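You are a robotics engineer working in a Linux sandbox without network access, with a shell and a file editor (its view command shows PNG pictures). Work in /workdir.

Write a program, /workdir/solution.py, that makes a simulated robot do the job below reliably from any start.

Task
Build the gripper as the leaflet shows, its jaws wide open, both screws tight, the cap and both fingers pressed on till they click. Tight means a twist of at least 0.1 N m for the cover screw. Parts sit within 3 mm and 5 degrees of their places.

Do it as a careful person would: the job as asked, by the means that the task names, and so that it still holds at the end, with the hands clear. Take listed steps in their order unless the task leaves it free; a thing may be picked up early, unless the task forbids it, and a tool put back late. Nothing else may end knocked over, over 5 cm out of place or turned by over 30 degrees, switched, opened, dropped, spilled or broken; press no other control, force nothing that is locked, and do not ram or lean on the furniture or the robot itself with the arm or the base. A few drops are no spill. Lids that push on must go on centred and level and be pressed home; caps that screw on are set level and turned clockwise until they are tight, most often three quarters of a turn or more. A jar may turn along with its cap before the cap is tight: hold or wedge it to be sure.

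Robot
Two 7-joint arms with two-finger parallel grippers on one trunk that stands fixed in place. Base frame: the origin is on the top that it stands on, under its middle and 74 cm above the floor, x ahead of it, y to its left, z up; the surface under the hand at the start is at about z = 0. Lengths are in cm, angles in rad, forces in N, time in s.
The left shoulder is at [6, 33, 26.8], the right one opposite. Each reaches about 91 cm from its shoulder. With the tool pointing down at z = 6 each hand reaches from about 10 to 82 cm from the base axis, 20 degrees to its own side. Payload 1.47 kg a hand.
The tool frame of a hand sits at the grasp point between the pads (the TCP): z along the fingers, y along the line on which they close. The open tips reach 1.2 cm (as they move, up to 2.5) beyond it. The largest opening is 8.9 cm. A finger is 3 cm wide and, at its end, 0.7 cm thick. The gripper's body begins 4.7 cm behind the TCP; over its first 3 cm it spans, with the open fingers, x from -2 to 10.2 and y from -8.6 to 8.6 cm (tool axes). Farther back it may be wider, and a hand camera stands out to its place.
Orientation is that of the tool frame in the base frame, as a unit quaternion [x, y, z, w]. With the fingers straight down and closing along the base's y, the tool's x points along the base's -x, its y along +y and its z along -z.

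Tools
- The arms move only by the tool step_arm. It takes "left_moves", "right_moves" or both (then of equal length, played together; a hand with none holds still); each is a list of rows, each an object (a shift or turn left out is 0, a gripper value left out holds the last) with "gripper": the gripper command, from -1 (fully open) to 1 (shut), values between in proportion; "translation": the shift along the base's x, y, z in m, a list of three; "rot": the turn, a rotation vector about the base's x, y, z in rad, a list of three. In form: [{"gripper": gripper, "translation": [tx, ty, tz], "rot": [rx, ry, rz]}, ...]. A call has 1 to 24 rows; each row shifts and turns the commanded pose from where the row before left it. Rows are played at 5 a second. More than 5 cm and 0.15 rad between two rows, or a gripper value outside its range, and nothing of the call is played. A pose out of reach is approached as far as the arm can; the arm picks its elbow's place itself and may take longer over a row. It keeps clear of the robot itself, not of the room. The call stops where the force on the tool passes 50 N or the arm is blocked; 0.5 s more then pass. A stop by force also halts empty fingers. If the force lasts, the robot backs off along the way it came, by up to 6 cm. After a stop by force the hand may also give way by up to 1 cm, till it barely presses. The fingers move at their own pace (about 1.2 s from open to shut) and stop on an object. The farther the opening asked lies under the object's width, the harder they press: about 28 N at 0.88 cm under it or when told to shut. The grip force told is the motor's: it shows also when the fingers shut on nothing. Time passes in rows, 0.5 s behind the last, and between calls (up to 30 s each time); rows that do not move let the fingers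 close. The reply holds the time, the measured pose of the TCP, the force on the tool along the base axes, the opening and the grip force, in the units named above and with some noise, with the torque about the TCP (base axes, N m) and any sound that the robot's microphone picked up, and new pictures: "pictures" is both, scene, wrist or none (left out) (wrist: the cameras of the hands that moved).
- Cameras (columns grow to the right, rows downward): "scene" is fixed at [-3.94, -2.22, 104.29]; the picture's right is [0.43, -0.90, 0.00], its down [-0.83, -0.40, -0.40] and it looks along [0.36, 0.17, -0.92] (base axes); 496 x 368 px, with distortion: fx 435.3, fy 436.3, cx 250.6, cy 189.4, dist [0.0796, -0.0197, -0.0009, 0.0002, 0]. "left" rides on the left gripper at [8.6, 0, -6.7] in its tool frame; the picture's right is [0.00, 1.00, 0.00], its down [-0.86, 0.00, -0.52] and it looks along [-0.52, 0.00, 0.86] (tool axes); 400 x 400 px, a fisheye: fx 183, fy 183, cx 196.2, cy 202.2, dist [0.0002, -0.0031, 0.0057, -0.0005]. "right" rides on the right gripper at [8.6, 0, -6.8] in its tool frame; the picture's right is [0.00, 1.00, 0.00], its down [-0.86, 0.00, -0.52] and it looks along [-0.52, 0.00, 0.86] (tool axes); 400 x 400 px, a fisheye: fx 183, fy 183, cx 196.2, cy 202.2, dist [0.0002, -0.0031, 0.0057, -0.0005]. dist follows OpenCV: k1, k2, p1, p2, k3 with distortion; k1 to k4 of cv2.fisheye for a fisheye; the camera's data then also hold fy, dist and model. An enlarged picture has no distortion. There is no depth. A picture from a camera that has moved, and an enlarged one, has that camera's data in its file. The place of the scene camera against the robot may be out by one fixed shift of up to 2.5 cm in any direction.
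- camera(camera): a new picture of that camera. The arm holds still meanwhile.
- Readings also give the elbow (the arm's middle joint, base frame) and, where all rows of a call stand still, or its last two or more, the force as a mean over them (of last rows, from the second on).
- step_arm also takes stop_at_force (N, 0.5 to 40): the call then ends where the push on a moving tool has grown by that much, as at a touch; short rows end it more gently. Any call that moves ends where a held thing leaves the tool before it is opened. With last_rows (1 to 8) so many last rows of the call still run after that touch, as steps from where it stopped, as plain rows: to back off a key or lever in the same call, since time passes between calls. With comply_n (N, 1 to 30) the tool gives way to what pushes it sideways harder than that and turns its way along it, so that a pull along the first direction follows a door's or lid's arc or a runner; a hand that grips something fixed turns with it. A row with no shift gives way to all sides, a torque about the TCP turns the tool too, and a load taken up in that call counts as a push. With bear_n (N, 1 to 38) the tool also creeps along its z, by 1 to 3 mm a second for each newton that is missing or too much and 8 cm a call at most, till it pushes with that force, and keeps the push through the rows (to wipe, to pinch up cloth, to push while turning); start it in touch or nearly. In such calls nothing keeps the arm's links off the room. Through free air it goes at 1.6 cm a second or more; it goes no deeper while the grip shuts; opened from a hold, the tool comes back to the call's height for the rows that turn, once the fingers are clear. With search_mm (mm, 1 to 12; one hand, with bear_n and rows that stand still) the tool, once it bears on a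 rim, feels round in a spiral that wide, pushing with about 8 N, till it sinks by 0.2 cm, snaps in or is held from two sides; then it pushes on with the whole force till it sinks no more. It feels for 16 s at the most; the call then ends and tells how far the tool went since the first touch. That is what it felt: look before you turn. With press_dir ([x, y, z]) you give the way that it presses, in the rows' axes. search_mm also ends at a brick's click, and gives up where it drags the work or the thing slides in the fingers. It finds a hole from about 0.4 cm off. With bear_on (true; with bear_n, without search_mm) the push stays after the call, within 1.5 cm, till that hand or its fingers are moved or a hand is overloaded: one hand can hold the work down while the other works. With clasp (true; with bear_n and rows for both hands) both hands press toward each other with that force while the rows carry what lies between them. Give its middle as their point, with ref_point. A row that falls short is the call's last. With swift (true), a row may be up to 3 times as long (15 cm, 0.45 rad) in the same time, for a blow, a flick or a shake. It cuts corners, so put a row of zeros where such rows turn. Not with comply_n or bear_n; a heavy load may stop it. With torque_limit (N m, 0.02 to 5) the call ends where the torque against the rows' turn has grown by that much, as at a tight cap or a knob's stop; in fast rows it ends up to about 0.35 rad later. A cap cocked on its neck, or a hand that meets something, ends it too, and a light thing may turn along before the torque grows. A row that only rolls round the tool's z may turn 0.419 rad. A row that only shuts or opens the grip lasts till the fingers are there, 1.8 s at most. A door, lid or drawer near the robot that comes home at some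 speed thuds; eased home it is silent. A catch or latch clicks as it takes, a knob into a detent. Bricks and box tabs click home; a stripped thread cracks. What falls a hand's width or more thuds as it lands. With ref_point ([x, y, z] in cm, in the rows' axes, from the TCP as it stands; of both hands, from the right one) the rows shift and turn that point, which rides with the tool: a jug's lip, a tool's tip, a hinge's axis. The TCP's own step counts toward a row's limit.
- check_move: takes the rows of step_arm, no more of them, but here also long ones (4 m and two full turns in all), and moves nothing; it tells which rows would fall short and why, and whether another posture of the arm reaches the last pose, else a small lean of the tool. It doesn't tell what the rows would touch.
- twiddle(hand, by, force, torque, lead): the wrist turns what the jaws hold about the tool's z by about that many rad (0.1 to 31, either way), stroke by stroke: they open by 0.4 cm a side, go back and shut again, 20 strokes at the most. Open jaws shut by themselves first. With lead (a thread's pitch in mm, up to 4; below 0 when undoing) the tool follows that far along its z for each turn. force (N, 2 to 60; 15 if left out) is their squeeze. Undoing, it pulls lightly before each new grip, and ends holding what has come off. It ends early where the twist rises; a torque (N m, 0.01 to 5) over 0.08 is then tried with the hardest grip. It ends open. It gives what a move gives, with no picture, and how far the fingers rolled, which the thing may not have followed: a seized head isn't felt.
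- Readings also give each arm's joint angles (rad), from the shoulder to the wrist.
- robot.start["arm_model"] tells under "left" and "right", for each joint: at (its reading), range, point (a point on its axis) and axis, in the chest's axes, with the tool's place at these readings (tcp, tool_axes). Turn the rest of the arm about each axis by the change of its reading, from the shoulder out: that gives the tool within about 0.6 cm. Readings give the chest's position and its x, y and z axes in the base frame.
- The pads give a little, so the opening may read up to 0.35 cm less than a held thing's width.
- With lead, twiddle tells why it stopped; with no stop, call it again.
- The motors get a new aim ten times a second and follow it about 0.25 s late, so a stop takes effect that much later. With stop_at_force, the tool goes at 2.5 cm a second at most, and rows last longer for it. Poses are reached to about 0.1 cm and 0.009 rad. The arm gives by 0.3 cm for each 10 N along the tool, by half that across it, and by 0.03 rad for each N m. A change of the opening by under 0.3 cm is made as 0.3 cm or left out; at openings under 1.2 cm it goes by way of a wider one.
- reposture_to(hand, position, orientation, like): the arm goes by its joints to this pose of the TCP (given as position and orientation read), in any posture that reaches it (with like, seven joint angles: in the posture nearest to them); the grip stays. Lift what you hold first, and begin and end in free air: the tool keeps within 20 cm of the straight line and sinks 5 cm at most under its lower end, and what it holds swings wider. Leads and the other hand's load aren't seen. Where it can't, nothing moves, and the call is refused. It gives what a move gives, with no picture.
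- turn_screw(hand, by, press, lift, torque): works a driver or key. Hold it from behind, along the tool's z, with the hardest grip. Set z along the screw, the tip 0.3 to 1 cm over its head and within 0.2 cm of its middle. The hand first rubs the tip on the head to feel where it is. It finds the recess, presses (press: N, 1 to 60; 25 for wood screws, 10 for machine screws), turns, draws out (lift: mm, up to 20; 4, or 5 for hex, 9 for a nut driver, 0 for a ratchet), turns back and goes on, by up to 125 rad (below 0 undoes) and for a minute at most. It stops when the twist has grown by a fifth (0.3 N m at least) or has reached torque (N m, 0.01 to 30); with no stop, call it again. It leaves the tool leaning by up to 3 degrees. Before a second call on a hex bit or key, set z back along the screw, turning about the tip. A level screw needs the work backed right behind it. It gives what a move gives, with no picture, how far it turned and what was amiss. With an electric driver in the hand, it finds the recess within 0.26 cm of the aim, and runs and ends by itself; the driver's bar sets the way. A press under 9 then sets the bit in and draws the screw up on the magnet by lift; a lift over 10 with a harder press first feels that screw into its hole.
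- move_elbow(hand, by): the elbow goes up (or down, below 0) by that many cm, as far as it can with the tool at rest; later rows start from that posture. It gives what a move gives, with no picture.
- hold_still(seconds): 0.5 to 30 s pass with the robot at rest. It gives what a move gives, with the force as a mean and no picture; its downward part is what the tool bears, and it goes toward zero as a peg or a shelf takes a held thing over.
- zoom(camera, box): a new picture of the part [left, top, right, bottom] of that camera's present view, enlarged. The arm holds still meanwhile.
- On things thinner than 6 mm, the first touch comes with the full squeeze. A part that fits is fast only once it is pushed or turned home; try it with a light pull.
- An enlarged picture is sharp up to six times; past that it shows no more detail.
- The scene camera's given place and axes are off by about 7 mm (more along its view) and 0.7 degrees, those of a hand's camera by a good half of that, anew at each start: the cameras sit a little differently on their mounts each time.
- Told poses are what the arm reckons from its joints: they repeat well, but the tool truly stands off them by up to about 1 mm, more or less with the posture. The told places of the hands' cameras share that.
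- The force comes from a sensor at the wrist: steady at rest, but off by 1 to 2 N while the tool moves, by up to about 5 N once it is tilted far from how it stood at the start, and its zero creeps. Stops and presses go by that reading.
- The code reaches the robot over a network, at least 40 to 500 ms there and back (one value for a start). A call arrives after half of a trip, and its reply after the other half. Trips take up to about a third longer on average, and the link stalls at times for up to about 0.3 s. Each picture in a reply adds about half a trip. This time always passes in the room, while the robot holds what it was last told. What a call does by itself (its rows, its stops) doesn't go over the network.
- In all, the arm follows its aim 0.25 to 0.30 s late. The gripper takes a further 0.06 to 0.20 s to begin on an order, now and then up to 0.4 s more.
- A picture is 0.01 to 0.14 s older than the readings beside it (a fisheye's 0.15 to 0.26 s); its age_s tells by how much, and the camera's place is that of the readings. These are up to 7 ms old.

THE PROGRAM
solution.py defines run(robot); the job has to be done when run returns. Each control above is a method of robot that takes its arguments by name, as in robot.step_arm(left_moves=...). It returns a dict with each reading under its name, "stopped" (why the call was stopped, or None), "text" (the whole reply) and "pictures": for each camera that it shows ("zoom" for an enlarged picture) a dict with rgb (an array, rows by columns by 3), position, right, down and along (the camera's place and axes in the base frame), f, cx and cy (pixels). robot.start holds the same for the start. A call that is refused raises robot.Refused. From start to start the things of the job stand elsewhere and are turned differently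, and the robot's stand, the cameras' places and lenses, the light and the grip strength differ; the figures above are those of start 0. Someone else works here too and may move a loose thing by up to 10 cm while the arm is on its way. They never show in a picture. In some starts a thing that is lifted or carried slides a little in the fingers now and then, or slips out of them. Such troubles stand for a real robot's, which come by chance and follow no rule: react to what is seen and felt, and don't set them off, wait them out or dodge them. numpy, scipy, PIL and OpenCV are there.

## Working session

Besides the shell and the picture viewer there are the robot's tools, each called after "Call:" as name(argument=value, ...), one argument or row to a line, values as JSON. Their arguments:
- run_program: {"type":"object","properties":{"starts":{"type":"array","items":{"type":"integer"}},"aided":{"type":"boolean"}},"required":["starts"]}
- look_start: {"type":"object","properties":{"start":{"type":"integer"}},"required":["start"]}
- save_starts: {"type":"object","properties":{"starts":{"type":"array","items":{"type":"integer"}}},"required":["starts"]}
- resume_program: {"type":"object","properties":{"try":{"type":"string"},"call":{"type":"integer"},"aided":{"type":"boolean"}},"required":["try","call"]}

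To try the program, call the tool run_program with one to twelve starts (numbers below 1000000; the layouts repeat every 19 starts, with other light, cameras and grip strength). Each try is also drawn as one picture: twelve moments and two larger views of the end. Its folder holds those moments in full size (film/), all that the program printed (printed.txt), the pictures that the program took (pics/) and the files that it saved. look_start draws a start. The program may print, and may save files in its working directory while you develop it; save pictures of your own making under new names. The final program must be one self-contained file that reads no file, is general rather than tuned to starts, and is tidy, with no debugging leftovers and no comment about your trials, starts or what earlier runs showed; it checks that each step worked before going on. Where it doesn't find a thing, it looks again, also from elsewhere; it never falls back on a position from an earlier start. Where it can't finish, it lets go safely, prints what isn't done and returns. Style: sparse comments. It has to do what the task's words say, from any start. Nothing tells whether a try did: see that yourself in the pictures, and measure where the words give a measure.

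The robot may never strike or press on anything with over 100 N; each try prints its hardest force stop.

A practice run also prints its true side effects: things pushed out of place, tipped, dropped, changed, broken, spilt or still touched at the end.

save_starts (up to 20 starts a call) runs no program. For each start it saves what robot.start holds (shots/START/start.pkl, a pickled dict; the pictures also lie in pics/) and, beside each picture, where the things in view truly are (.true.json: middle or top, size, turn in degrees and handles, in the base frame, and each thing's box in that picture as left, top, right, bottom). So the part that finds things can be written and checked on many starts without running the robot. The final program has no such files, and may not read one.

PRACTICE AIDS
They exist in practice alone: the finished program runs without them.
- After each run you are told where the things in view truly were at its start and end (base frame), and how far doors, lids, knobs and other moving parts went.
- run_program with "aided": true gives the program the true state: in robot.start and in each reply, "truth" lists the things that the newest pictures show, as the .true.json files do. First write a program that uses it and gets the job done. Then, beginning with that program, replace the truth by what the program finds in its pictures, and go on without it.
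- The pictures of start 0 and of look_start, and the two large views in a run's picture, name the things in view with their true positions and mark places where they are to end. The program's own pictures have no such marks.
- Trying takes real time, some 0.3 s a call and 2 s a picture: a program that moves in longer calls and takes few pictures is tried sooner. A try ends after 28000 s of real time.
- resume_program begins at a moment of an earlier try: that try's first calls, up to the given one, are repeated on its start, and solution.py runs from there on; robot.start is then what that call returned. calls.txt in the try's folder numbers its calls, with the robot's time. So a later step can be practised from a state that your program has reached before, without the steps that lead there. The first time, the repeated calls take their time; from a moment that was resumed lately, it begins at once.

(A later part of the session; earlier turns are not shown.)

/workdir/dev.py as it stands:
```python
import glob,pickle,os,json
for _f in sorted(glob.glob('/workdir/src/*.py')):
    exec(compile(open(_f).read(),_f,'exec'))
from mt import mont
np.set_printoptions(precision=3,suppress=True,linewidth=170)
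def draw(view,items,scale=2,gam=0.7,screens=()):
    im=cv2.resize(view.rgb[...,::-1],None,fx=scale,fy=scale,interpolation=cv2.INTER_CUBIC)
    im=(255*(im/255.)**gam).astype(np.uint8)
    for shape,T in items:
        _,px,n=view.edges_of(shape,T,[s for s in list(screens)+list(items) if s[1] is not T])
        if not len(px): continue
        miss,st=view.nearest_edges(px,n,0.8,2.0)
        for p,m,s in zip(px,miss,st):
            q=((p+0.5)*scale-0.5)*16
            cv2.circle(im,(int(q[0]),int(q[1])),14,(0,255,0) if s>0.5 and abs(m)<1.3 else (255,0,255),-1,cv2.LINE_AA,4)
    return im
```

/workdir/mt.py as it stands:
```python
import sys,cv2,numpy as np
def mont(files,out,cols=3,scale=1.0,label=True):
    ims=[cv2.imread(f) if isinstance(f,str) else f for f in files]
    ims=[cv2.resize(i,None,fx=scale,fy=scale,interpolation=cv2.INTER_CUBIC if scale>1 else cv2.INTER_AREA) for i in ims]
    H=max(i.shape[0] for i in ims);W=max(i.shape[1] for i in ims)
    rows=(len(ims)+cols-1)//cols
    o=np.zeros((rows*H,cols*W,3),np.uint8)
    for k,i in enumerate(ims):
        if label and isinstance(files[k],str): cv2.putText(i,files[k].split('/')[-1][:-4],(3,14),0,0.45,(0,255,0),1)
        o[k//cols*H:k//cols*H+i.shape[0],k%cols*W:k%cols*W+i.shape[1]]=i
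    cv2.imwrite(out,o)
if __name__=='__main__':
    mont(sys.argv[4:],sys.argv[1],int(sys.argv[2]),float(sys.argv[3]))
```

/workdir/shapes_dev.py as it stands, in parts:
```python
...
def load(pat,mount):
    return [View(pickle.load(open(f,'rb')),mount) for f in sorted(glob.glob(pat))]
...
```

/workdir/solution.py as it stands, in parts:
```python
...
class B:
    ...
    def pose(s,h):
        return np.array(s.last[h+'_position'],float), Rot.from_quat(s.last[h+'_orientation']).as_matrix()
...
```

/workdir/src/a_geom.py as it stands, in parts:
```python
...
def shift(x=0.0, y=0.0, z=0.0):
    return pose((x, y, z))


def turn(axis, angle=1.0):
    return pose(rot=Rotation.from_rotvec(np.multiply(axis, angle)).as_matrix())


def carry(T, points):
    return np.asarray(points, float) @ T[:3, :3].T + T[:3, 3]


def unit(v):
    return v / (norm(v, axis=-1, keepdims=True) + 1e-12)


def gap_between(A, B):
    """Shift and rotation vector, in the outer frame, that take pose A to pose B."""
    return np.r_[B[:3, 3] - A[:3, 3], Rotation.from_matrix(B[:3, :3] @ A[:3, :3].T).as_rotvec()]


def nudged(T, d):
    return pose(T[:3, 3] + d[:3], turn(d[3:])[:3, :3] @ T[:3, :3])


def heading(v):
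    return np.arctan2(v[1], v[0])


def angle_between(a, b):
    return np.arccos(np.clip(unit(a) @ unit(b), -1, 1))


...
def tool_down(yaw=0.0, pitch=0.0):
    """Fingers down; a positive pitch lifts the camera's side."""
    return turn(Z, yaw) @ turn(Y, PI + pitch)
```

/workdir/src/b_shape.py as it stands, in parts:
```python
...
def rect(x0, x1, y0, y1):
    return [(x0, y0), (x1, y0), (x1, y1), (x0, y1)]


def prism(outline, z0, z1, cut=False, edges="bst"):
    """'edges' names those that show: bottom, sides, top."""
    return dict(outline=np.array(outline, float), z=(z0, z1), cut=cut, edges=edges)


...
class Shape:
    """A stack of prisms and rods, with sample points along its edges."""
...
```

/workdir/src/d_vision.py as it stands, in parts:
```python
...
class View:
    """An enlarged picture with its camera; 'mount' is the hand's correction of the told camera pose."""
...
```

Call:
run_program(
  starts=[0,20],
)

```text
start 0: the program ran to its end; ended at 246 s after 190 calls; force stops 0; side effects: none; picture: runs/009_start0/film.png
truly, at the start (base frame, cm): gripper body middle [32.1, 8.5, 4.4], turned -102.0 degrees; toothed slide middle [29.8, 42.0, 2.6], turned -90.0 degrees; red finger pad middle [44.1, 18.5, 1.6], turned -158.0 degrees; toothed slide middle [21.5, 38.0, 2.2], turned -11.0 degrees; red finger pad middle [63.6, 38.5, 1.6], turned 138.0 degrees; brass pinion middle [14.6, -6.0, 1.3], turned -56.0 degrees; blue slotted cover middle [35.3, -13.5, 1.3], turned -90.0 degrees; flanged bush middle [34.9, -33.5, 0.8], turned 73.0 degrees; gripper finger middle [30.0, 22.2, 1.1], turned -112.0 degrees; gripper finger middle [41.9, 31.9, 1.9], turned -12.0 degrees; yellow shaft cap middle [22.3, 2.4, 0.7], turned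 144.0 degrees; cover screw middle [41.4, 5.0, 0.4], turned 129.0 degrees; cover screw middle [22.6, 6.4, 0.4], turned -37.0 degrees; gripper leaflet middle [62.3, 7.4, 13.3], turned -90.0 degrees; cross screwdriver middle [44.3, -16.5, 2.4], turned -90.0 degrees; jaw board middle [36.8, 36.5, 0.5], turned -90.0 degrees
truly, at the end (base frame, cm): gripper body middle [32.1, 8.5, 4.4], turned -102.0 degrees; toothed slide middle [29.8, 42.0, 2.6], turned -90.0 degrees; red finger pad middle [44.1, 18.5, 1.6], turned -158.0 degrees; toothed slide middle [21.5, 38.0, 2.2], turned -11.0 degrees; red finger pad middle [63.6, 38.5, 1.6], turned 138.0 degrees; brass pinion middle [14.6, -6.0, 1.3], turned -56.0 degrees; blue slotted cover middle [35.3, -13.5, 1.3], turned -90.0 degrees; flanged bush middle [34.9, -33.5, 0.8], turned 73.0 degrees; gripper finger middle [30.0, 22.2, 1.1], turned -112.0 degrees; gripper finger middle [41.9, 31.9, 1.9], turned -12.0 degrees; yellow shaft cap middle [22.3, 2.4, 0.7], turned 144.0 degrees; cover screw middle [41.4, 5.0, 0.4], turned 129.0 degrees; cover screw middle [22.6, 6.4, 0.4], turned -37.0 degrees; cover board middle [36.8, -16.5, 0.9], turned -90.0 degrees; cross screwdriver middle [44.3, -16.5, 2.4], turned -90.0 degrees; gripper leaflet middle [62.3, 7.4, 13.3], turned -90.0 degrees
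1) (2 2 1)
ramp [1. 0. 0.] (0 2 1) (-2 2 1) (2 5 0) (-1 5 -1) (-3 5 -1) (-5 5 -1) (-7 5 -1) (-9 5 -1) (3 2 0) (0 2 0) (-2 2 0) (-4 2 0) (-6 2 0) (3 5 1) (0 5 0) (-2 5 0)
back [1. 0. 0.] (0 5 0) (2 5 0) (4 5 1) (-3 1 0) (0 1 0) (2 1 0) (4 1 0) (6 1 0) (8 1 0) (-3 6 0) (0 6 1) (2 6 1) (4 6 1) (6 6 1) (-3 2 -2) (0 3 -2)
ramp [0. 1. 0.] (0 1 -2) (0 -1 -2) (0 -4 -2) (-6 1 -1) (-6 -1 -1) (-6 -3 -1) (3 -1 -3) (2 -3 -4) (1 6 -2) (1 3 -2) (1 1 -2) (1 -1 -2) (1 -3 -2) (1 -5 -2) (-6 3 -3) (-6 0 -3)
back [0. 1. 0.] (-6 2 -3) (-6 4 -3) (-6 6 -3) (0 -3 -4) (-1 0 -4) (-1 2 -4) (-1 4 -4) (-1 6 -4) (-1 8 -4) (5 1 -2) (4 4 -2) (4 6 -2) (4 8 -2) (-2 7 -1) (0 9 1) (3 2 -2)
ramp [0. 0. 1.] (3 3 -4) (3 3 -6) (3 2 3) (3 2 0) (3 2 -2) (3 2 -4) (2 1 7) (3 1 4) (3 1 2) (3 1 0) (3 1 -2) (4 2 6) (4 2 3) (4 2 1) (4 2 -1) (4 2 -3)
back [0. 0. 1.] (4 2 -1) (4 2 1) (4 2 3) (4 2 5) (4 2 7) (2 2 -3) (3 2 -1) (3 2 1) (3 2 3) (3 2 5) (1 1 -2) (0 1 0) (0 1 2) (0 1 4) (0 1 6) (1 1 8)
down 1 up(1 -1 2) (-5 1 2) up(-1 1 3) (-4 0 3) up(-1 -2 3) (0 1 1) up(-3 -1 1) (-7 1 -2) up(3 2 3) (-5 1 0)
down 4 up(0 3 0) (2 3 -3) up(-4 -3 6) (1 -2 0) up(-3 7 5) (-2 3 1) up(-4 0 4) (-4 -3 -3) up(0 -2 1) (1 0 2)
down 10 up(1 1 2) (-2 -1 -1) up(-2 1 9) (2 3 3) up(-1 -1 6) (-1 -1 7) up(-2 -3 5) (0 1 2) up(1 2 3) (0 -1 -1)
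down 20 up(5 0 4) (1 -3 2) up(-1 7 3) (-2 1 -1) up(-1 2 7) (0 2 4) up(-2 1 6) (-2 1 0) up(-1 1 9) (-2 0 -3)
steps (-2 -1 -3) (-3 0 -3) (-3 0 7) (-1 0 5) (-4 -1 6) (-4 -1 5) (-3 0 2) (0 3 3) (-1 2 3) (0 2 0) (-3 2 1) (-3 3 1) (0 -1 -1) (1 1 0) (1 0 -1)
dither 0.1 (-2 0 -2) (3 1 -2) (-7 0 -4) (-9 -1 0) (-6 -2 -1) (-6 -3 -2) (-7 -4 -4) (-8 -4 -5)
dither 0.2 (-5 -4 1) (-9 -5 -1) (-10 -8 -2) (-9 -5 -3) (-8 -4 -5) (-13 -7 0) (-11 -5 -1) (-11 -8 -3)
time: 245.5
left_position: [44.67, 40.77, 31.54]
left_orientation: [0.0, 1.0, -0.001, 0.0]
left_wrist_force: [-0.2, 0.1, 0.2]
left_torque: [-0.03, -0.03, 0.01]
left_finger_gap: 8.87
left_finger_force: 0.1
left_joint angles: [-1.138, -0.429, 0.77, 2.075, 0.3, 1.393, 2.67]
left_elbow: [5.6, 23.49, 55.0]
right_position: [32.89, -5.08, 14.47]
right_orientation: [0.0, 1.0, 0.0, 0.0]
right_wrist_force: [0.3, -0.2, 0.2]
right_torque: [0.03, 0.02, 0.0]
right_finger_gap: 8.87
right_finger_force: 0.0
right_joint angles: [0.614, -0.159, 0.188, 2.466, 0.04, 0.831, -2.368]
right_elbow: [5.81, -31.9, 56.61]
right joints allow a turn about the tool's z of: [6.109, -0.698]
chest position: [-0.01, 0.0, 26.79]
chest axes: [[1.0, 0.0, 0.0], [0.0, 1.0, 0.0], [0.0, 0.0, 1.0]]

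start 20: the program ran to its end; ended at 227 s after 190 calls; force stops 0; side effects: none; picture: runs/009_start20/film.png
truly, at the start (base frame, cm): gripper body middle [31.6, 7.5, 4.4], turned -85.0 degrees; toothed slide middle [27.5, 38.6, 2.6], turned -88.0 degrees; red finger pad middle [36.6, 23.5, 2.5], turned -124.0 degrees; toothed slide middle [47.2, -2.7, 1.7], turned -74.0 degrees; red finger pad middle [23.7, -2.7, 1.6], turned -38.0 degrees; brass pinion middle [43.2, 11.0, 1.3], turned -114.0 degrees; blue slotted cover middle [35.3, -18.5, 1.3], turned -90.0 degrees; flanged bush middle [23.6, -7.8, 0.8], turned 146.0 degrees; gripper finger middle [21.6, 42.3, 1.9], turned 150.0 degrees; gripper finger middle [31.5, 45.1, 1.9], turned 115.0 degrees; yellow shaft cap middle [21.4, -24.0, 0.7], turned 131.0 degrees; cover screw middle [37.4, -2.4, 0.4], turned 179.0 degrees; cover screw middle [22.2, 3.3, 0.4], turned 138.0 degrees; cross screwdriver middle [44.3, -21.5, 2.4], turned -90.0 degrees; gripper leaflet middle [62.1, 4.2, 13.3], turned -90.0 degrees; cover board middle [36.8, -21.5, 0.9], turned -90.0 degrees
truly, at the end (base frame, cm): gripper body middle [31.6, 7.5, 4.4], turned -85.0 degrees; toothed slide middle [27.5, 38.6, 2.6], turned -88.0 degrees; red finger pad middle [36.6, 23.5, 2.5], turned -124.0 degrees; toothed slide middle [47.2, -2.7, 1.7], turned -74.0 degrees; red finger pad middle [23.7, -2.7, 1.6], turned -38.0 degrees; brass pinion middle [43.2, 11.0, 1.3], turned -114.0 degrees; blue slotted cover middle [35.3, -18.5, 1.3], turned -90.0 degrees; flanged bush middle [23.6, -7.8, 0.8], turned 146.0 degrees; gripper finger middle [21.6, 42.3, 1.9], turned 150.0 degrees; gripper finger middle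 [31.5, 45.1, 1.9], turned 115.0 degrees; yellow shaft cap middle [21.4, -24.0, 0.7], turned 131.0 degrees; cover screw middle [37.4, -2.4, 0.4], turned 179.0 degrees; cover screw middle [22.2, 3.3, 0.4], turned 138.0 degrees; cover board middle [36.8, -21.5, 0.9], turned -90.0 degrees; cross screwdriver middle [44.3, -21.5, 2.4], turned -90.0 degrees; gripper leaflet middle [62.1, 4.2, 13.3], turned -90.0 degrees
 (5 -7 0) (2 -7 -1) (0 -7 -1)
back [1. 0. 0.] (2 -7 -1) (4 -7 -1) (6 -7 -1) (-5 -10 -1) (-2 -10 0) (0 -10 0) (1 2 0) (3 0 0) (-5 -3 -3) (-2 -3 -2) (0 -3 -3) (2 -3 -3) (4 -3 -3) (6 -3 -3) (-3 -5 -1) (0 -5 -1)
ramp [0. 1. 0.] (0 -7 -1) (0 -9 -1) (-4 -1 -1) (-4 -4 -1) (-4 -6 -1) (-4 -8 -1) (-4 -10 -1) (3 1 -1) (3 -2 -2) (3 -4 -2) (3 -6 -2) (3 -8 -2) (-1 0 -2) (-1 -3 -2) (0 -5 -2) (0 -7 -2)
back [0. 1. 0.] (0 -5 -2) (0 -3 -2) (0 -1 -2) (0 1 -2) (4 -6 -2) (4 -4 -1) (4 -2 -2) (4 0 -1) (4 2 -2) (-3 -10 -6) (-3 -7 -5) (-3 -5 -5) (-3 -3 -5) (-3 -1 -5) (-3 1 -5) (0 -8 7)
ramp [0. 0. 1.] (0 -7 5) (0 -7 3) (0 -7 1) (0 -7 -1) (0 -7 -3) (-1 -6 5) (-1 -6 2) (-1 -6 0) (-1 -6 -2) (-1 -6 -4) (0 -6 6) (0 -6 3) (0 -6 1) (0 -6 -1) (1 -5 6) (1 -5 3)
back [0. 0. 1.] (1 -5 5) (1 -5 7) (-2 -5 -1) (-1 -4 2) (-1 -4 4) (-1 -4 6) (-1 -4 8) (0 -7 -3) (0 -7 -1) (-1 -7 1) (-1 -8 3) (0 -7 5) (-1 -8 7) (-1 -7 -3) (0 -6 0) (-1 -7 2)
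down 1 up(2 -5 7) (-4 -3 3) up(1 -4 1) (2 -4 3) up(0 -5 5) (-6 -5 6) up(2 -5 7) (-3 -3 2) up(2 -3 1) (-8 -5 3)
down 4 up(-2 -7 0) (1 -6 2) up(6 -5 4) (-3 -1 4) up(1 -4 5) (-2 -2 5) up(4 -4 2) (1 -5 -1) up(-5 -9 2) (2 -8 -3)
down 10 up(-3 -3 0) (2 -5 2) up(-4 -8 5) (-2 -9 3) up(1 -5 6) (-2 -7 -1) up(-1 -10 2) (-1 -6 2) up(2 -5 9) (1 -5 6)
down 20 up(-2 -7 0) (-1 -4 8) up(1 -3 9) (1 -6 -2) up(-4 -8 4) (-1 -6 6) up(-1 -7 7) (-2 -7 2) up(2 0 6) (-2 -6 6)
steps (-2 -6 4) (-2 -6 3) (1 -2 3) (-2 -4 1) (-2 -4 2) (-3 -6 0) (-2 -3 3) (-1 -6 -1) (-3 -4 -2) (0 -7 -1) (-2 -7 -3) (-2 -7 8) (-1 -4 8) (0 -5 6) (-2 -8 4)
dither 0.1 (1 -8 4) (-1 -7 3) (-1 -7 3) (-5 -8 1) (-5 -8 1) (-7 -12 1) (-3 -8 1) (-5 -9 1)
dither 0.2 (-14 -10 1) (-3 -8 3) (-13 -15 0) (-9 -12 0) (-15 -13 0) (-12 -13 0) (-8 -11 -1) (-14 -12 0)
time: 227.3
left_position: [48.62, 36.97, 28.64]
left_orientation: [-0.001, 1.0, 0.0, 0.001]
left_wrist_force: [0.3, 0.2, -0.4]
left_torque: [-0.04, 0.05, 0.01]
left_finger_gap: 8.87
left_finger_force: 0.1
left_joint angles: [-1.121, -0.297, 0.915, 2.051, 0.244, 1.283, 2.845]
left_elbow: [7.29, 26.19, 55.81]
right_position: [32.86, -5.12, 14.5]
right_orientation: [0.0, 1.0, -0.001, 0.0]
right_wrist_force: [-0.4, 0.1, -0.1]
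right_torque: [-0.02, -0.05, 0.0]
right_finger_gap: 8.87
right_finger_force: 0.1
right_joint angles: [0.656, -0.159, 0.147, 2.466, 0.031, 0.833, -2.361]
right_elbow: [5.9, -32.11, 56.61]
right joints allow a turn about the tool's z of: [6.109, -0.698]
chest position: [-0.02, -0.01, 26.79]
chest axes: [[1.0, 0.0, 0.0], [0.0, 1.0, 0.0], [0.0, 0.0, 1.0]]
```

```bash
cd /workdir
cat > src/e_motion.py <<'E'

# ---------------------------------------------------------------- kinematics and clearance

WIDEST = 8.9


def tip_reach(gap):
    """How far the fingertips stand out beyond the TCP."""
    return np.sqrt(25 - (gap - 2.1) ** 2 / 4) - 2.48


def jaw_balls(gap):
    """The two jaws as balls (x, y, z, radius) in the tool frame."""
    tip, half, balls = tip_reach(gap), gap / 2, []
    for s in (-1, 1):
        balls += [(x, s * (half + 0.33), tip - z, 0.33)
                  for x in (-1.2, -0.6, 0, 0.6, 1.2) for z in (0.33, 0.9, 1.6, 2.5, 3.5)]
        balls += [(x, s * (half + 0.9), tip - z, 0.32) for x in (-0.45, 0.45) for z in (1.15, 2, 3)]
        balls += [(x, s * (half + 0.8), tip - z, 0.8) for x in (-0.6, 0.6) for z in (4.6, 5.8)]
        balls += [(0, s * (half + 2.3), tip - 5.8, 1.0), (0, s * (4.2 + 0.39 * gap), tip - 6.8, 1.1)]
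    return np.array(balls)


PALM_BALLS = np.array(
    [(0, y, -6.7, 2.1) for y in (-3.3, 0, 3.3)] + [(0, y, -9.7, 3.0) for y in (-2.4, 2.4)]
    + [(8.5, 0, -7.5, 2.0), (5.5, 0, -9.5, 1.2), (-4.2, 0, -8.5, 2.0), (-4.2, 0, -10.8, 2.0)]
    + [(0, 0, -z, 4.5) for z in (13.5, 17, 21, 25)])


def hand_balls(gap):
    return np.vstack([jaw_balls(gap), PALM_BALLS])


def placed(poses, balls):
    """The balls at each of the poses."""
    centres = np.einsum("nij,kj->nki", poses[:, :3, :3], balls[:, :3]) + poses[:, None, :3, 3]
    return np.concatenate([centres, np.broadcast_to(balls[:, 3:], centres.shape[:2] + (1,))], 2)


def blocks_of(shape, T):
    """A shape's solids as obstacles: pose, half sizes, whether round."""
    blocks = []
    for s in shape.solids:
        if not s["cut"]:
            low, high = np.r_[s["outline"].min(0), s["z"][0]], np.r_[s["outline"].max(0), s["z"][1]]
            blocks.append((T @ pose((low + high) / 2), (high - low) / 2, "r" in s))
    return blocks


def clearance(balls, blocks):
    """For each set of balls, its least distance from the table and the blocks (4 cm at most)."""
    least = np.minimum((balls[..., 2] - balls[..., 3]).min(-1), 4.0)
    low = (balls[..., :3] - balls[..., 3:]).reshape(-1, 3).min(0) - 4
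    high = (balls[..., :3] + balls[..., 3:]).reshape(-1, 3).max(0) + 4
    for T, half, is_round in blocks:
        extent = np.abs(T[:3, :3]) @ half
        if (T[:3, 3] + extent < low).any() or (T[:3, 3] - extent > high).any():
            continue
        p = np.abs((balls[..., :3] - T[:3, 3]) @ T[:3, :3])
        d = np.stack([np.hypot(p[..., 0], p[..., 1]) - half[0], p[..., 2] - half[2]], -1) if is_round else p - half
        distance = np.sqrt((np.maximum(d, 0) ** 2).sum(-1)) + np.minimum(d.max(-1), 0)
        least = np.minimum(least, (distance - balls[..., 3]).min(-1))
    return least


class Arm:
    def __init__(self, model, chest):
        self.zero, self.limits = np.array(model["at"]), np.array(model["range"]) + (0.05, -0.05)
        self.points, self.axes = np.array(model["point"]) + chest, unit(np.array(model["axis"]))
        self.tcp = pose(np.add(model["tcp"], chest), Rotation.from_matrix(np.transpose(model["tool_axes"])).as_matrix())
        self.foot = self.points[0] * (1, 1, 0)
        shoulder, top, elbow, wrist = self.points[[0, 2, 3, 4]]
        bend = wrist + self.axes[4] * ((elbow - wrist) @ self.axes[4])
        self.link_balls = {
            2: [(*c, 7.5) for c in np.linspace(shoulder, top, 5)[2:]] + [(*(elbow + k * self.axes[3]), 6) for k in (-5, 5)],
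            4: [(*c, 5.5) for c in np.linspace(bend, wrist, 7)] + [(*(wrist + k * self.axes[5]), 5) for k in (-4.5, 4.5)]}

    def frames(self, q):
        """For each posture, how each link has moved from the model's posture."""
        angles = np.atleast_2d(q) - self.zero
        steps = np.tile(np.eye(4), angles.shape + (1, 1))
        steps[..., :3, :3] = Rotation.from_rotvec((angles[..., None] * self.axes).reshape(-1, 3)).as_matrix().reshape(-1, 7, 3, 3)
        steps[..., :3, 3] = self.points - np.einsum("njab,jb->nja", steps[..., :3, :3], self.points)
        for j in range(1, 7):
            steps[:, j] = steps[:, j - 1] @ steps[:, j]
        return steps

    def tool(self, q):
        return self.frames(q)[:, 6] @ self.tcp

    def balls(self, q):
        frames = self.frames(q)
        return np.concatenate([placed(frames[:, j], np.array(b)) for j, b in self.link_balls.items()], 1)

    def solve(self, goals, q, rounds=40, relax=0.1):
        """Postures for the tool poses, found from the seeds q, and which of them arrive."""
        q = np.array(q, float)
        for k in range(rounds + 1):
            frames = self.frames(q)
            T = frames[:, 6] @ self.tcp
            error = np.c_[(goals[..., :3, 3] - T[:, :3, 3]) / 30,
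                          Rotation.from_matrix(goals[..., :3, :3] @ T[:, :3, :3].transpose(0, 2, 1)).as_rotvec()]
            if k == rounds:
                return q, norm(error, axis=1) < 0.003
            axes = np.einsum("njab,jb->nja", frames[..., :3, :3], self.axes)
            points = np.einsum("njab,jb->nja", frames[..., :3, :3], self.points) + frames[..., :3, 3]
            J = np.concatenate([np.cross(axes, T[:, None, :3, 3] - points) / 30, axes], 2).transpose(0, 2, 1)
            ease = -relax * self.strain(q, slope=True).clip(-2, 2) * (k < rounds - 8)
            wanted = error - np.einsum("nij,nj->ni", J, ease)
            pull = np.linalg.solve(J @ J.transpose(0, 2, 1) + 0.002 * np.eye(6), wanted[..., None])[..., 0]
            step = ease + np.einsum("nij,ni->nj", J, pull)
            q = (q + step / np.maximum(1, np.abs(step).max(1, keepdims=True) / 0.5)).clip(*self.limits.T)

    def strain(self, q, slope=False):
        """How awkward a posture is: a twisted upper arm, joints near their stops."""
        over = q - q.clip(self.limits[:, 0] + 0.35, self.limits[:, 1] - 0.35)
        twist = np.array([0, 0, 0.5, 0, 0.05, 0, 0])
        return 2 * twist * q + 12 * over if slope else (twist * q ** 2 + 6 * over ** 2).sum(-1)

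    def seeds(self, goal, now):
        swing = heading(goal[:3, 3] - self.foot) * self.axes[0, 2]
        rough = [(swing, 0, 0, 2.0, a, b, c) for a, b in ((0, 1.2), (-1.5, 1.2), (1.5, 1.2), (0, -0.6), (-2.6, 0.8), (2.6, 0.8))
                 for c in (-2.1, 0, 2.1)]
        return np.vstack([now, rough]).clip(*self.limits.T)


COLUMNS = [(shift(6, y, 17), np.array([7.0, 7.0, 17.0]), True) for y in (-33, 33)]
TRUNK = [(shift(0, 0, 8), np.array([7.0, 4.5, 8.0]), False), (shift(0, 0, 50), np.array([5.0, 5.0, 50.0]), True)]


class Rig:
    """The robot, with the aims last given to it."""

    def __init__(self, robot):
        self.robot, self.state = robot, dict(robot.start)
        chest = np.array(self.state["chest position"])
        self.arms = {h: Arm(robot.start["arm_model"][h], chest) for h in HANDS}
        self.aim = {h: self.tool(h) for h in HANDS}
        self.mount = {h: np.eye(4) for h in HANDS}
        self.lens = {h: inv(self.tool(h)) @ View(robot.start["pictures"][h], self.mount[h]).told for h in HANDS}
        self.load = {h: np.zeros((0, 4)) for h in HANDS}
        self.random = np.random.default_rng(0)

    def call(self, name, **arguments):
        reply = getattr(self.robot, name)(**arguments)
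        self.state.update(reply)
        return reply

    def tool(self, hand):
        return pose(self.state[hand + "_position"], Rotation.from_quat(self.state[hand + "_orientation"]).as_matrix())

    def joints(self, hand):
        return np.array(self.state[hand + "_joint angles"])

    def gap(self, hand):
        return self.state[hand + "_finger_gap"]

    def force(self, hand):
        return np.array(self.state[hand + "_wrist_force"])

    def eye(self, hand):
        """The camera's pose in the tool frame."""
        return self.lens[hand] @ self.mount[hand]

    # ---- straight moves

    def line(self, hand, goal, step=4.0, **options):
        """Moves straight to the goal in rows of 'step' cm; returns why it stopped, if it did."""
        start = self.aim[hand]
        whole = gap_between(start, goal)
        n = int(max(1, np.ceil(norm(whole[:3]) / step), np.ceil(norm(whole[3:]) / np.clip(0.1 * step, 0.02, 0.13))))
        marks = np.round(np.outer(np.arange(n + 1) / n, whole * (0.01, 0.01, 0.01, 1, 1, 1)), 4)
        rows = [{"translation": d[:3].tolist(), "rot": d[3:].tolist()} for d in np.round(np.diff(marks, axis=0), 4)]
        for k in range(0, n, 24):
            stopped = self.call("step_arm", **{hand + "_moves": rows[k:k + 24]}, **options)["stopped"]
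            if stopped:
                self.aim[hand] = self.tool(hand)
                if "row's line" in stopped:
                    way = unit(whole[:3])
                    self.aim[hand][:3, 3] = start[:3, 3] + way * ((self.tool(hand) - start)[:3, 3] @ way)
                    self.aim[hand][:3, :3] = (start if norm(whole[3:]) < 0.01 else self.tool(hand))[:3, :3]
                return stopped
        self.aim[hand] = nudged(start, marks[-1] * (100, 100, 100, 1, 1, 1))
        short = gap_between(self.tool(hand), self.aim[hand])
        if norm(short[:3]) > 1.0 or norm(short[3:]) > 0.08:
            self.aim[hand] = self.tool(hand)
            return "fell short"
        return None

    def jaws(self, hand, gap):
        """Opens or shuts to this gap; 0 is the hardest grip."""
        self.call("step_arm", **{hand + "_moves": [{"gripper": float(np.clip(1 - 2 * gap / WIDEST, -1, 1))}]})

    def rest(self, hand, rows=2):
        self.call("step_arm", **{hand + "_moves": [{}] * rows})

    # ---- planned moves

    def room(self, hand, q, blocks, gap=None):
        """Clearance of arm, hand and load in each posture, from the blocks and from the robot itself."""
        arm, other = self.arms[hand], HANDS[hand == "left"]
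        own = np.vstack([hand_balls(self.gap(hand) if gap is None else gap), self.load[hand]])
        hands, links = placed(arm.tool(q), own), arm.balls(q)
        least = np.minimum(clearance(hands, blocks + COLUMNS + TRUNK), clearance(links, blocks + TRUNK))
        least = np.minimum(least, clearance(links[:, 7:], COLUMNS))
        stout = hands[:, own[:, 3] > 0.9]
        theirs = np.vstack([self.arms[other].balls(self.joints(other))[0],
                            placed(self.tool(other)[None], PALM_BALLS)[0]])[None]
        for a, b in ((np.concatenate([stout, links], 1), theirs), (stout, links[:, :5])):
            apart = norm(a[:, :, None, :3] - b[:, None, :, :3], axis=-1) - a[:, :, None, 3] - b[:, None, :, 3]
            least = np.minimum(least, apart.min((1, 2)))
        return least

    def postures(self, hand, poses, blocks, gap=None, margin=0.0):
        """Postures for the first pose from which the others follow in straight moves, easiest first, with costs."""
        arm, now = self.arms[hand], self.joints(hand)
        q, good = arm.solve(poses[0], arm.seeds(poses[0], now))
        q = q[good]
        if not len(q):
            return []
        q = q[np.unique(np.round(q / 0.4), axis=0, return_index=True)[1]]
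        good, cost, after = self.room(hand, q, blocks, gap) > margin, arm.strain(q), q
        for T in poses[1:]:
            before = after
            after, arrives = arm.solve(T, before, 12)
            good &= arrives & (np.abs(after - before).max(1) < 1.2) & (self.room(hand, after, [], gap) > -0.3)
            good &= clearance(arm.balls(after), blocks) > 0
            cost = np.maximum(cost, arm.strain(after))
        cost = cost + 0.12 * norm(q - now, axis=1) + 0.6 * (np.abs(after[:, 5]) < 0.2)
        return [(cost[i], q[i]) for i in np.argsort(cost) if good[i]]

    def route(self, hand, goal, blocks):
        """Postures that lead to the goal posture in clear joint moves, or None."""
        arm, start = self.arms[hand], self.joints(hand)
        ends = self.room(hand, np.array([start, goal]), blocks)

        def clear(a, b):
            q = np.linspace(a, b, 4 + int(np.abs(b - a).max() / 0.05))
            at = arm.tool(q)[:, :3, 3]
            needed = np.minimum(2.5, np.min([0.8 * e - 0.1 + 0.2 * norm(at - arm.tool(p)[0, :3, 3], axis=1)
                                             for e, p in zip(ends, (start, goal))], axis=0))
            return (self.room(hand, q, blocks) > needed).all()

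        def raised(q, by):
            return arm.solve(shift(z=by) @ arm.tool(q), [q], 12)[0][0]

        if clear(start, goal):
            return [goal]
        for attempt in range(80):
            rise = (5, 10, 16, 22)[attempt % 4]
            path = [raised(start, rise), raised(goal, rise), goal]
            if attempt >= 4:
                between = (path[0] + path[1]) / 2 + self.random.normal(0, 0.2 + 0.008 * attempt, 7)
                path.insert(1, between.clip(*arm.limits.T))
            if all(clear(a, b) for a, b in zip([start] + path, path)):
                return path
        return None

    def travel(self, hand, goal, q, blocks):
        """Goes through free air to the goal pose, in posture q. Tells whether it arrived."""
        arm, path = self.arms[hand], self.route(hand, q, blocks)
        if path is None:
            return False
        for end in path:
            start = self.joints(hand)
            pieces = 1 + int(np.abs(end - start).max() / 1.3)
            for k, like in enumerate(np.linspace(start, end, pieces + 1)[1:], 1):
                T = goal if end is q and k == pieces else arm.tool(like)[0]
                try:
                    reply = self.call("reposture_to", hand=hand, position=T[:3, 3].tolist(), like=like.tolist(),
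                                      orientation=Rotation.from_matrix(T[:3, :3]).as_quat().tolist())
                except self.robot.Refused as refusal:
                    trace("refused", hand, like, refusal)
                    return False
                trace("travel", hand, np.abs(self.joints(hand) - like).max(), gap_between(self.tool(hand), T), reply["time"], reply["stopped"])
                self.aim[hand] = self.tool(hand) if reply["stopped"] else T
                if reply["stopped"]:
                    return False
        return True

    def reach(self, hand, poses, blocks, gap=None):
        """Travels to the first pose, in a posture fit for the others."""
        return any(self.travel(hand, poses[0], q, blocks) for _, q in self.postures(hand, poses, blocks, gap)[:4])

    # ---- pictures

    def snap(self, hand, point, half):
        """An enlarged picture from the hand's camera, of what lies within 'half' cm of the point."""
        fisheye = self.robot.start["pictures"][hand]
        p = carry(inv(self.tool(hand) @ self.eye(hand)), point)
        centre = np.array([fisheye["cx"], fisheye["cy"]]) + fisheye["f"] * unit(p[:2]) * angle_between(p, Z)
        size = np.clip(fisheye["f"] * np.arctan(half / norm(p)), 33, 110)
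        centre = centre.clip(size, np.array(fisheye["rgb"].shape[1::-1]) - size)
        box = np.round(np.r_[centre - size, centre + size]).astype(int).tolist()
        view = View(self.call("zoom", camera=hand, box=box)["pictures"]["zoom"], self.mount[hand])
        view.tool = pose(self.tool(hand)[:3, 3], (view.told @ inv(self.lens[hand]))[:3, :3])
        gap = self.gap(hand)
        view.screens = [(PALM, view.tool)] + [(JAW, view.tool @ turn(Z, a) @ shift(0, gap / 2, tip_reach(gap))) for a in (0, PI)]
        keep(view, hand, gap)
        return view

    def viewpoint(self, hand, point, distance, yaw, lean):
        """The tool pose whose camera sees the point, clear of the jaws, leaning so far from the vertical."""
        eye = self.eye(hand)
        sight = eye[:3, :3] @ turn(X, 0.14)[:3, 2]
        T = tool_down(yaw, angle_between(sight, Z) - lean)
        return pose(point - carry(T, eye[:3, 3] + sight * distance), T[:3, :3])

E
cat > src/c_parts.py <<'E'

# ---------------------------------------------------------------- the things

PALM = Shape([prism(rect(-2.2, 2.2, -9, 9), -12, -4.4)], 5, 0.2)
JAW = Shape([prism(rect(-1.58, 1.58, -0.04, 0.75), -4, 0.06), prism(rect(-0.85, 0.85, 0, 1.3), -4, -0.75),
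             prism(rect(-1.4, 1.4, -0.1, 2.2), -7.5, -3.7), prism(rect(-1.0, 1.0, 0, 5), -7.5, -4.6)], 5, 0.02)

E
cat > src/y_debug.py <<'E'

# DEBUG-BEGIN
import os as _os, pickle as _pickle, time as _time
_COUNT = [0]
np.set_printoptions(precision=2, suppress=True, linewidth=200)
def trace(*a):
    with open("trace.txt", "a") as f:
        print("%4d" % _COUNT[0], *[("%.2f" % x if isinstance(x, float) else x) for x in a], file=f)
def keep(view, hand, gap):
    _COUNT[0] += 1
    _os.makedirs("views", exist_ok=True)
    cv2.imwrite("views/%03d.jpg" % _COUNT[0], view.rgb[..., ::-1], [cv2.IMWRITE_JPEG_QUALITY, 97])
    _pickle.dump(dict(f=view.f, centre=view.centre, told=view.told, mount=view.mount.copy(), tool=view.tool, hand=hand, gap=gap), open("views/%03d.pkl" % _COUNT[0], "wb"))
# DEBUG-END
E
cat >> dev.py <<'E'
def trace(*a): print(*[("%.2f" % x if isinstance(x, float) else x) for x in a])
def loadview(d,n,mount=None):
    m=pickle.load(open(f'{d}/views/{n:03d}.pkl','rb')); T=m['told']
    v=View(dict(rgb=cv2.imread(f'{d}/views/{n:03d}.jpg')[...,::-1].copy(),f=m['f'],cx=m['centre'][0],cy=m['centre'][1],position=T[:3,3],right=T[:3,0],down=T[:3,1],along=T[:3,2]),m['mount'] if mount is None else mount[m['hand']],m['tool'])
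    gap=m['gap']; v.hand=m['hand']; v.gap=gap
    v.screens=[(PALM, v.tool)] + [(JAW, v.tool @ turn(Z, a) @ shift(0, gap / 2, tip_reach(gap))) for a in (0, PI)]
    return v
def truth(i):
    seen={}
    for c in ['scene','left','right']:
        for t in json.load(open(f'/workdir/shots/{i%19}/pics/000_{c}.true.json'))['things']: seen[(t['name'],tuple(t['centre']))]=t
    return list(seen.values())
def show(T): return np.r_[T[:3,3],np.degrees(heading(T[:3,0])),np.degrees(angle_between(T[:3,2],Z))].round(2)
E
cat > build.sh <<'E'
#!/bin/bash
# build.sh [extra test file]
cd /workdir; cat src/*.py $1 > solution.py; python3 -m py_compile solution.py
E
chmod +x build.sh
cat > x1.py <<'E'
def run(robot):
    rig=Rig(robot)
    blocks=[(shift(70,0,13),np.array([22,100,14.]),False),(shift(40,0,4),np.array([60,100,5.]),False)]
    def park(h):
        s=1 if h=='left' else -1
        print('park',rig.reach(h,[shift(26,s*50,36)@tool_down(0)],blocks))
    park('left')
    for h,ys in (('right',(-60,-42,-24,-6)),('left',(12,30,48,64))):
        for j,y in enumerate(ys):
            for x in (12,31,50)[::1-2*(j%2)]:
                P=np.array([x,y,0.]); t=_time.process_time(); opts=[]
                for yaw in np.arange(8)*PI/4:
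                    for lean in (0.1,0.35,0.6):
                        T=rig.viewpoint(h,P,38,yaw,lean)
                        r=rig.postures(h,[T],blocks)
                        if r: opts.append((r[0][0]+3*lean,T,r[0][1],yaw,lean))
                opts.sort(key=lambda o:o[0])
                trace('plan',P,len(opts),_time.process_time()-t,[o[3:] for o in opts[:1]])
                for o in opts[:4]:
                    if rig.travel(h,o[1],o[2],blocks):
                        rig.snap(h,P,14); break
        park(h)
    rig.reach('left',[shift(30,22,22)@tool_down(-2.4,-0.5)],blocks)
    rig.snap('left',np.array([0,0,15.]),20)
    q=rig.joints('left'); rig.line('left',shift(z=3)@rig.aim['left']); print(rig.joints('left')-q)
    print(rig.state['text'])
E
./build.sh x1.py
```

```text
(no output)
```

Call:
run_program(
  starts=[0],
)

```text
start 0: the program ran to its end; ended at 106 s after 68 calls; force stops 0; side effects: none; picture: runs/010_start0/film.png
truly, at the start (base frame, cm): gripper body middle [32.1, 8.5, 4.4], turned -102.0 degrees; toothed slide middle [29.8, 42.0, 2.6], turned -90.0 degrees; red finger pad middle [44.1, 18.5, 1.6], turned -158.0 degrees; toothed slide middle [21.5, 38.0, 2.2], turned -11.0 degrees; red finger pad middle [63.6, 38.5, 1.6], turned 138.0 degrees; brass pinion middle [14.6, -6.0, 1.3], turned -56.0 degrees; blue slotted cover middle [35.3, -13.5, 1.3], turned -90.0 degrees; flanged bush middle [34.9, -33.5, 0.8], turned 73.0 degrees; gripper finger middle [30.0, 22.2, 1.1], turned -112.0 degrees; gripper finger middle [41.9, 31.9, 1.9], turned -12.0 degrees; yellow shaft cap middle [22.3, 2.4, 0.7], turned 144.0 degrees; cover screw middle [41.4, 5.0, 0.4], turned 129.0 degrees; cover screw middle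 [22.6, 6.4, 0.4], turned -37.0 degrees; gripper leaflet middle [62.3, 7.4, 13.3], turned -90.0 degrees; cross screwdriver middle [44.3, -16.5, 2.4], turned -90.0 degrees; jaw board middle [36.8, 36.5, 0.5], turned -90.0 degrees
truly, at the end (base frame, cm): gripper body middle [32.1, 8.5, 4.4], turned -102.0 degrees; toothed slide middle [29.8, 42.0, 2.6], turned -90.0 degrees; red finger pad middle [44.1, 18.5, 1.6], turned -158.0 degrees; toothed slide middle [21.5, 38.0, 2.2], turned -11.0 degrees; red finger pad middle [63.6, 38.5, 1.6], turned 138.0 degrees; brass pinion middle [14.6, -6.0, 1.3], turned -56.0 degrees; blue slotted cover middle [35.3, -13.5, 1.3], turned -90.0 degrees; flanged bush middle [34.9, -33.5, 0.8], turned 73.0 degrees; gripper finger middle [30.0, 22.2, 1.1], turned -112.0 degrees; gripper finger middle [41.9, 31.9, 1.9], turned -12.0 degrees; yellow shaft cap middle [22.3, 2.4, 0.7], turned 144.0 degrees; cover screw middle [41.4, 5.0, 0.4], turned 129.0 degrees; cover screw middle [22.6, 6.4, 0.4], turned -37.0 degrees; jaw board middle [36.8, 36.5, 0.5], turned -90.0 degrees; gripper leaflet middle [62.3, 7.4, 13.3], turned -90.0 degrees
park True
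park True
park True
[-0.   -0.02 -0.   -0.07 -0.01  0.08  0.03]
time: 106.1
left_position: [30.05, 21.95, 25.05]
left_orientation: [0.903, 0.351, -0.233, 0.088]
left_wrist_force: [-0.1, 0.1, 0.2]
left_torque: [-0.03, 0.01, 0.01]
left_finger_gap: 8.87
left_finger_force: 0.1
left_joint angles: [0.113, -0.475, -0.014, 2.438, 0.36, 1.532, 0.766]
left_elbow: [-2.7, 34.09, 55.3]
right_position: [25.94, -49.99, 36.02]
right_orientation: [-0.001, 1.0, 0.0, 0.002]
right_wrist_force: [0.3, 0.0, 0.2]
right_torque: [0.0, 0.02, 0.01]
right_finger_gap: 8.87
right_finger_force: 0.0
right_joint angles: [1.199, -1.489, -0.553, 2.14, -0.787, 2.302, -2.587]
right_elbow: [-1.9, -60.9, 33.59]
left joints allow a turn about the tool's z of: [5.236, -2.443]
chest position: [-0.01, 0.0, 26.79]
chest axes: [[1.0, 0.0, 0.0], [0.0, 1.0, 0.0], [0.0, 0.0, 1.0]]
```

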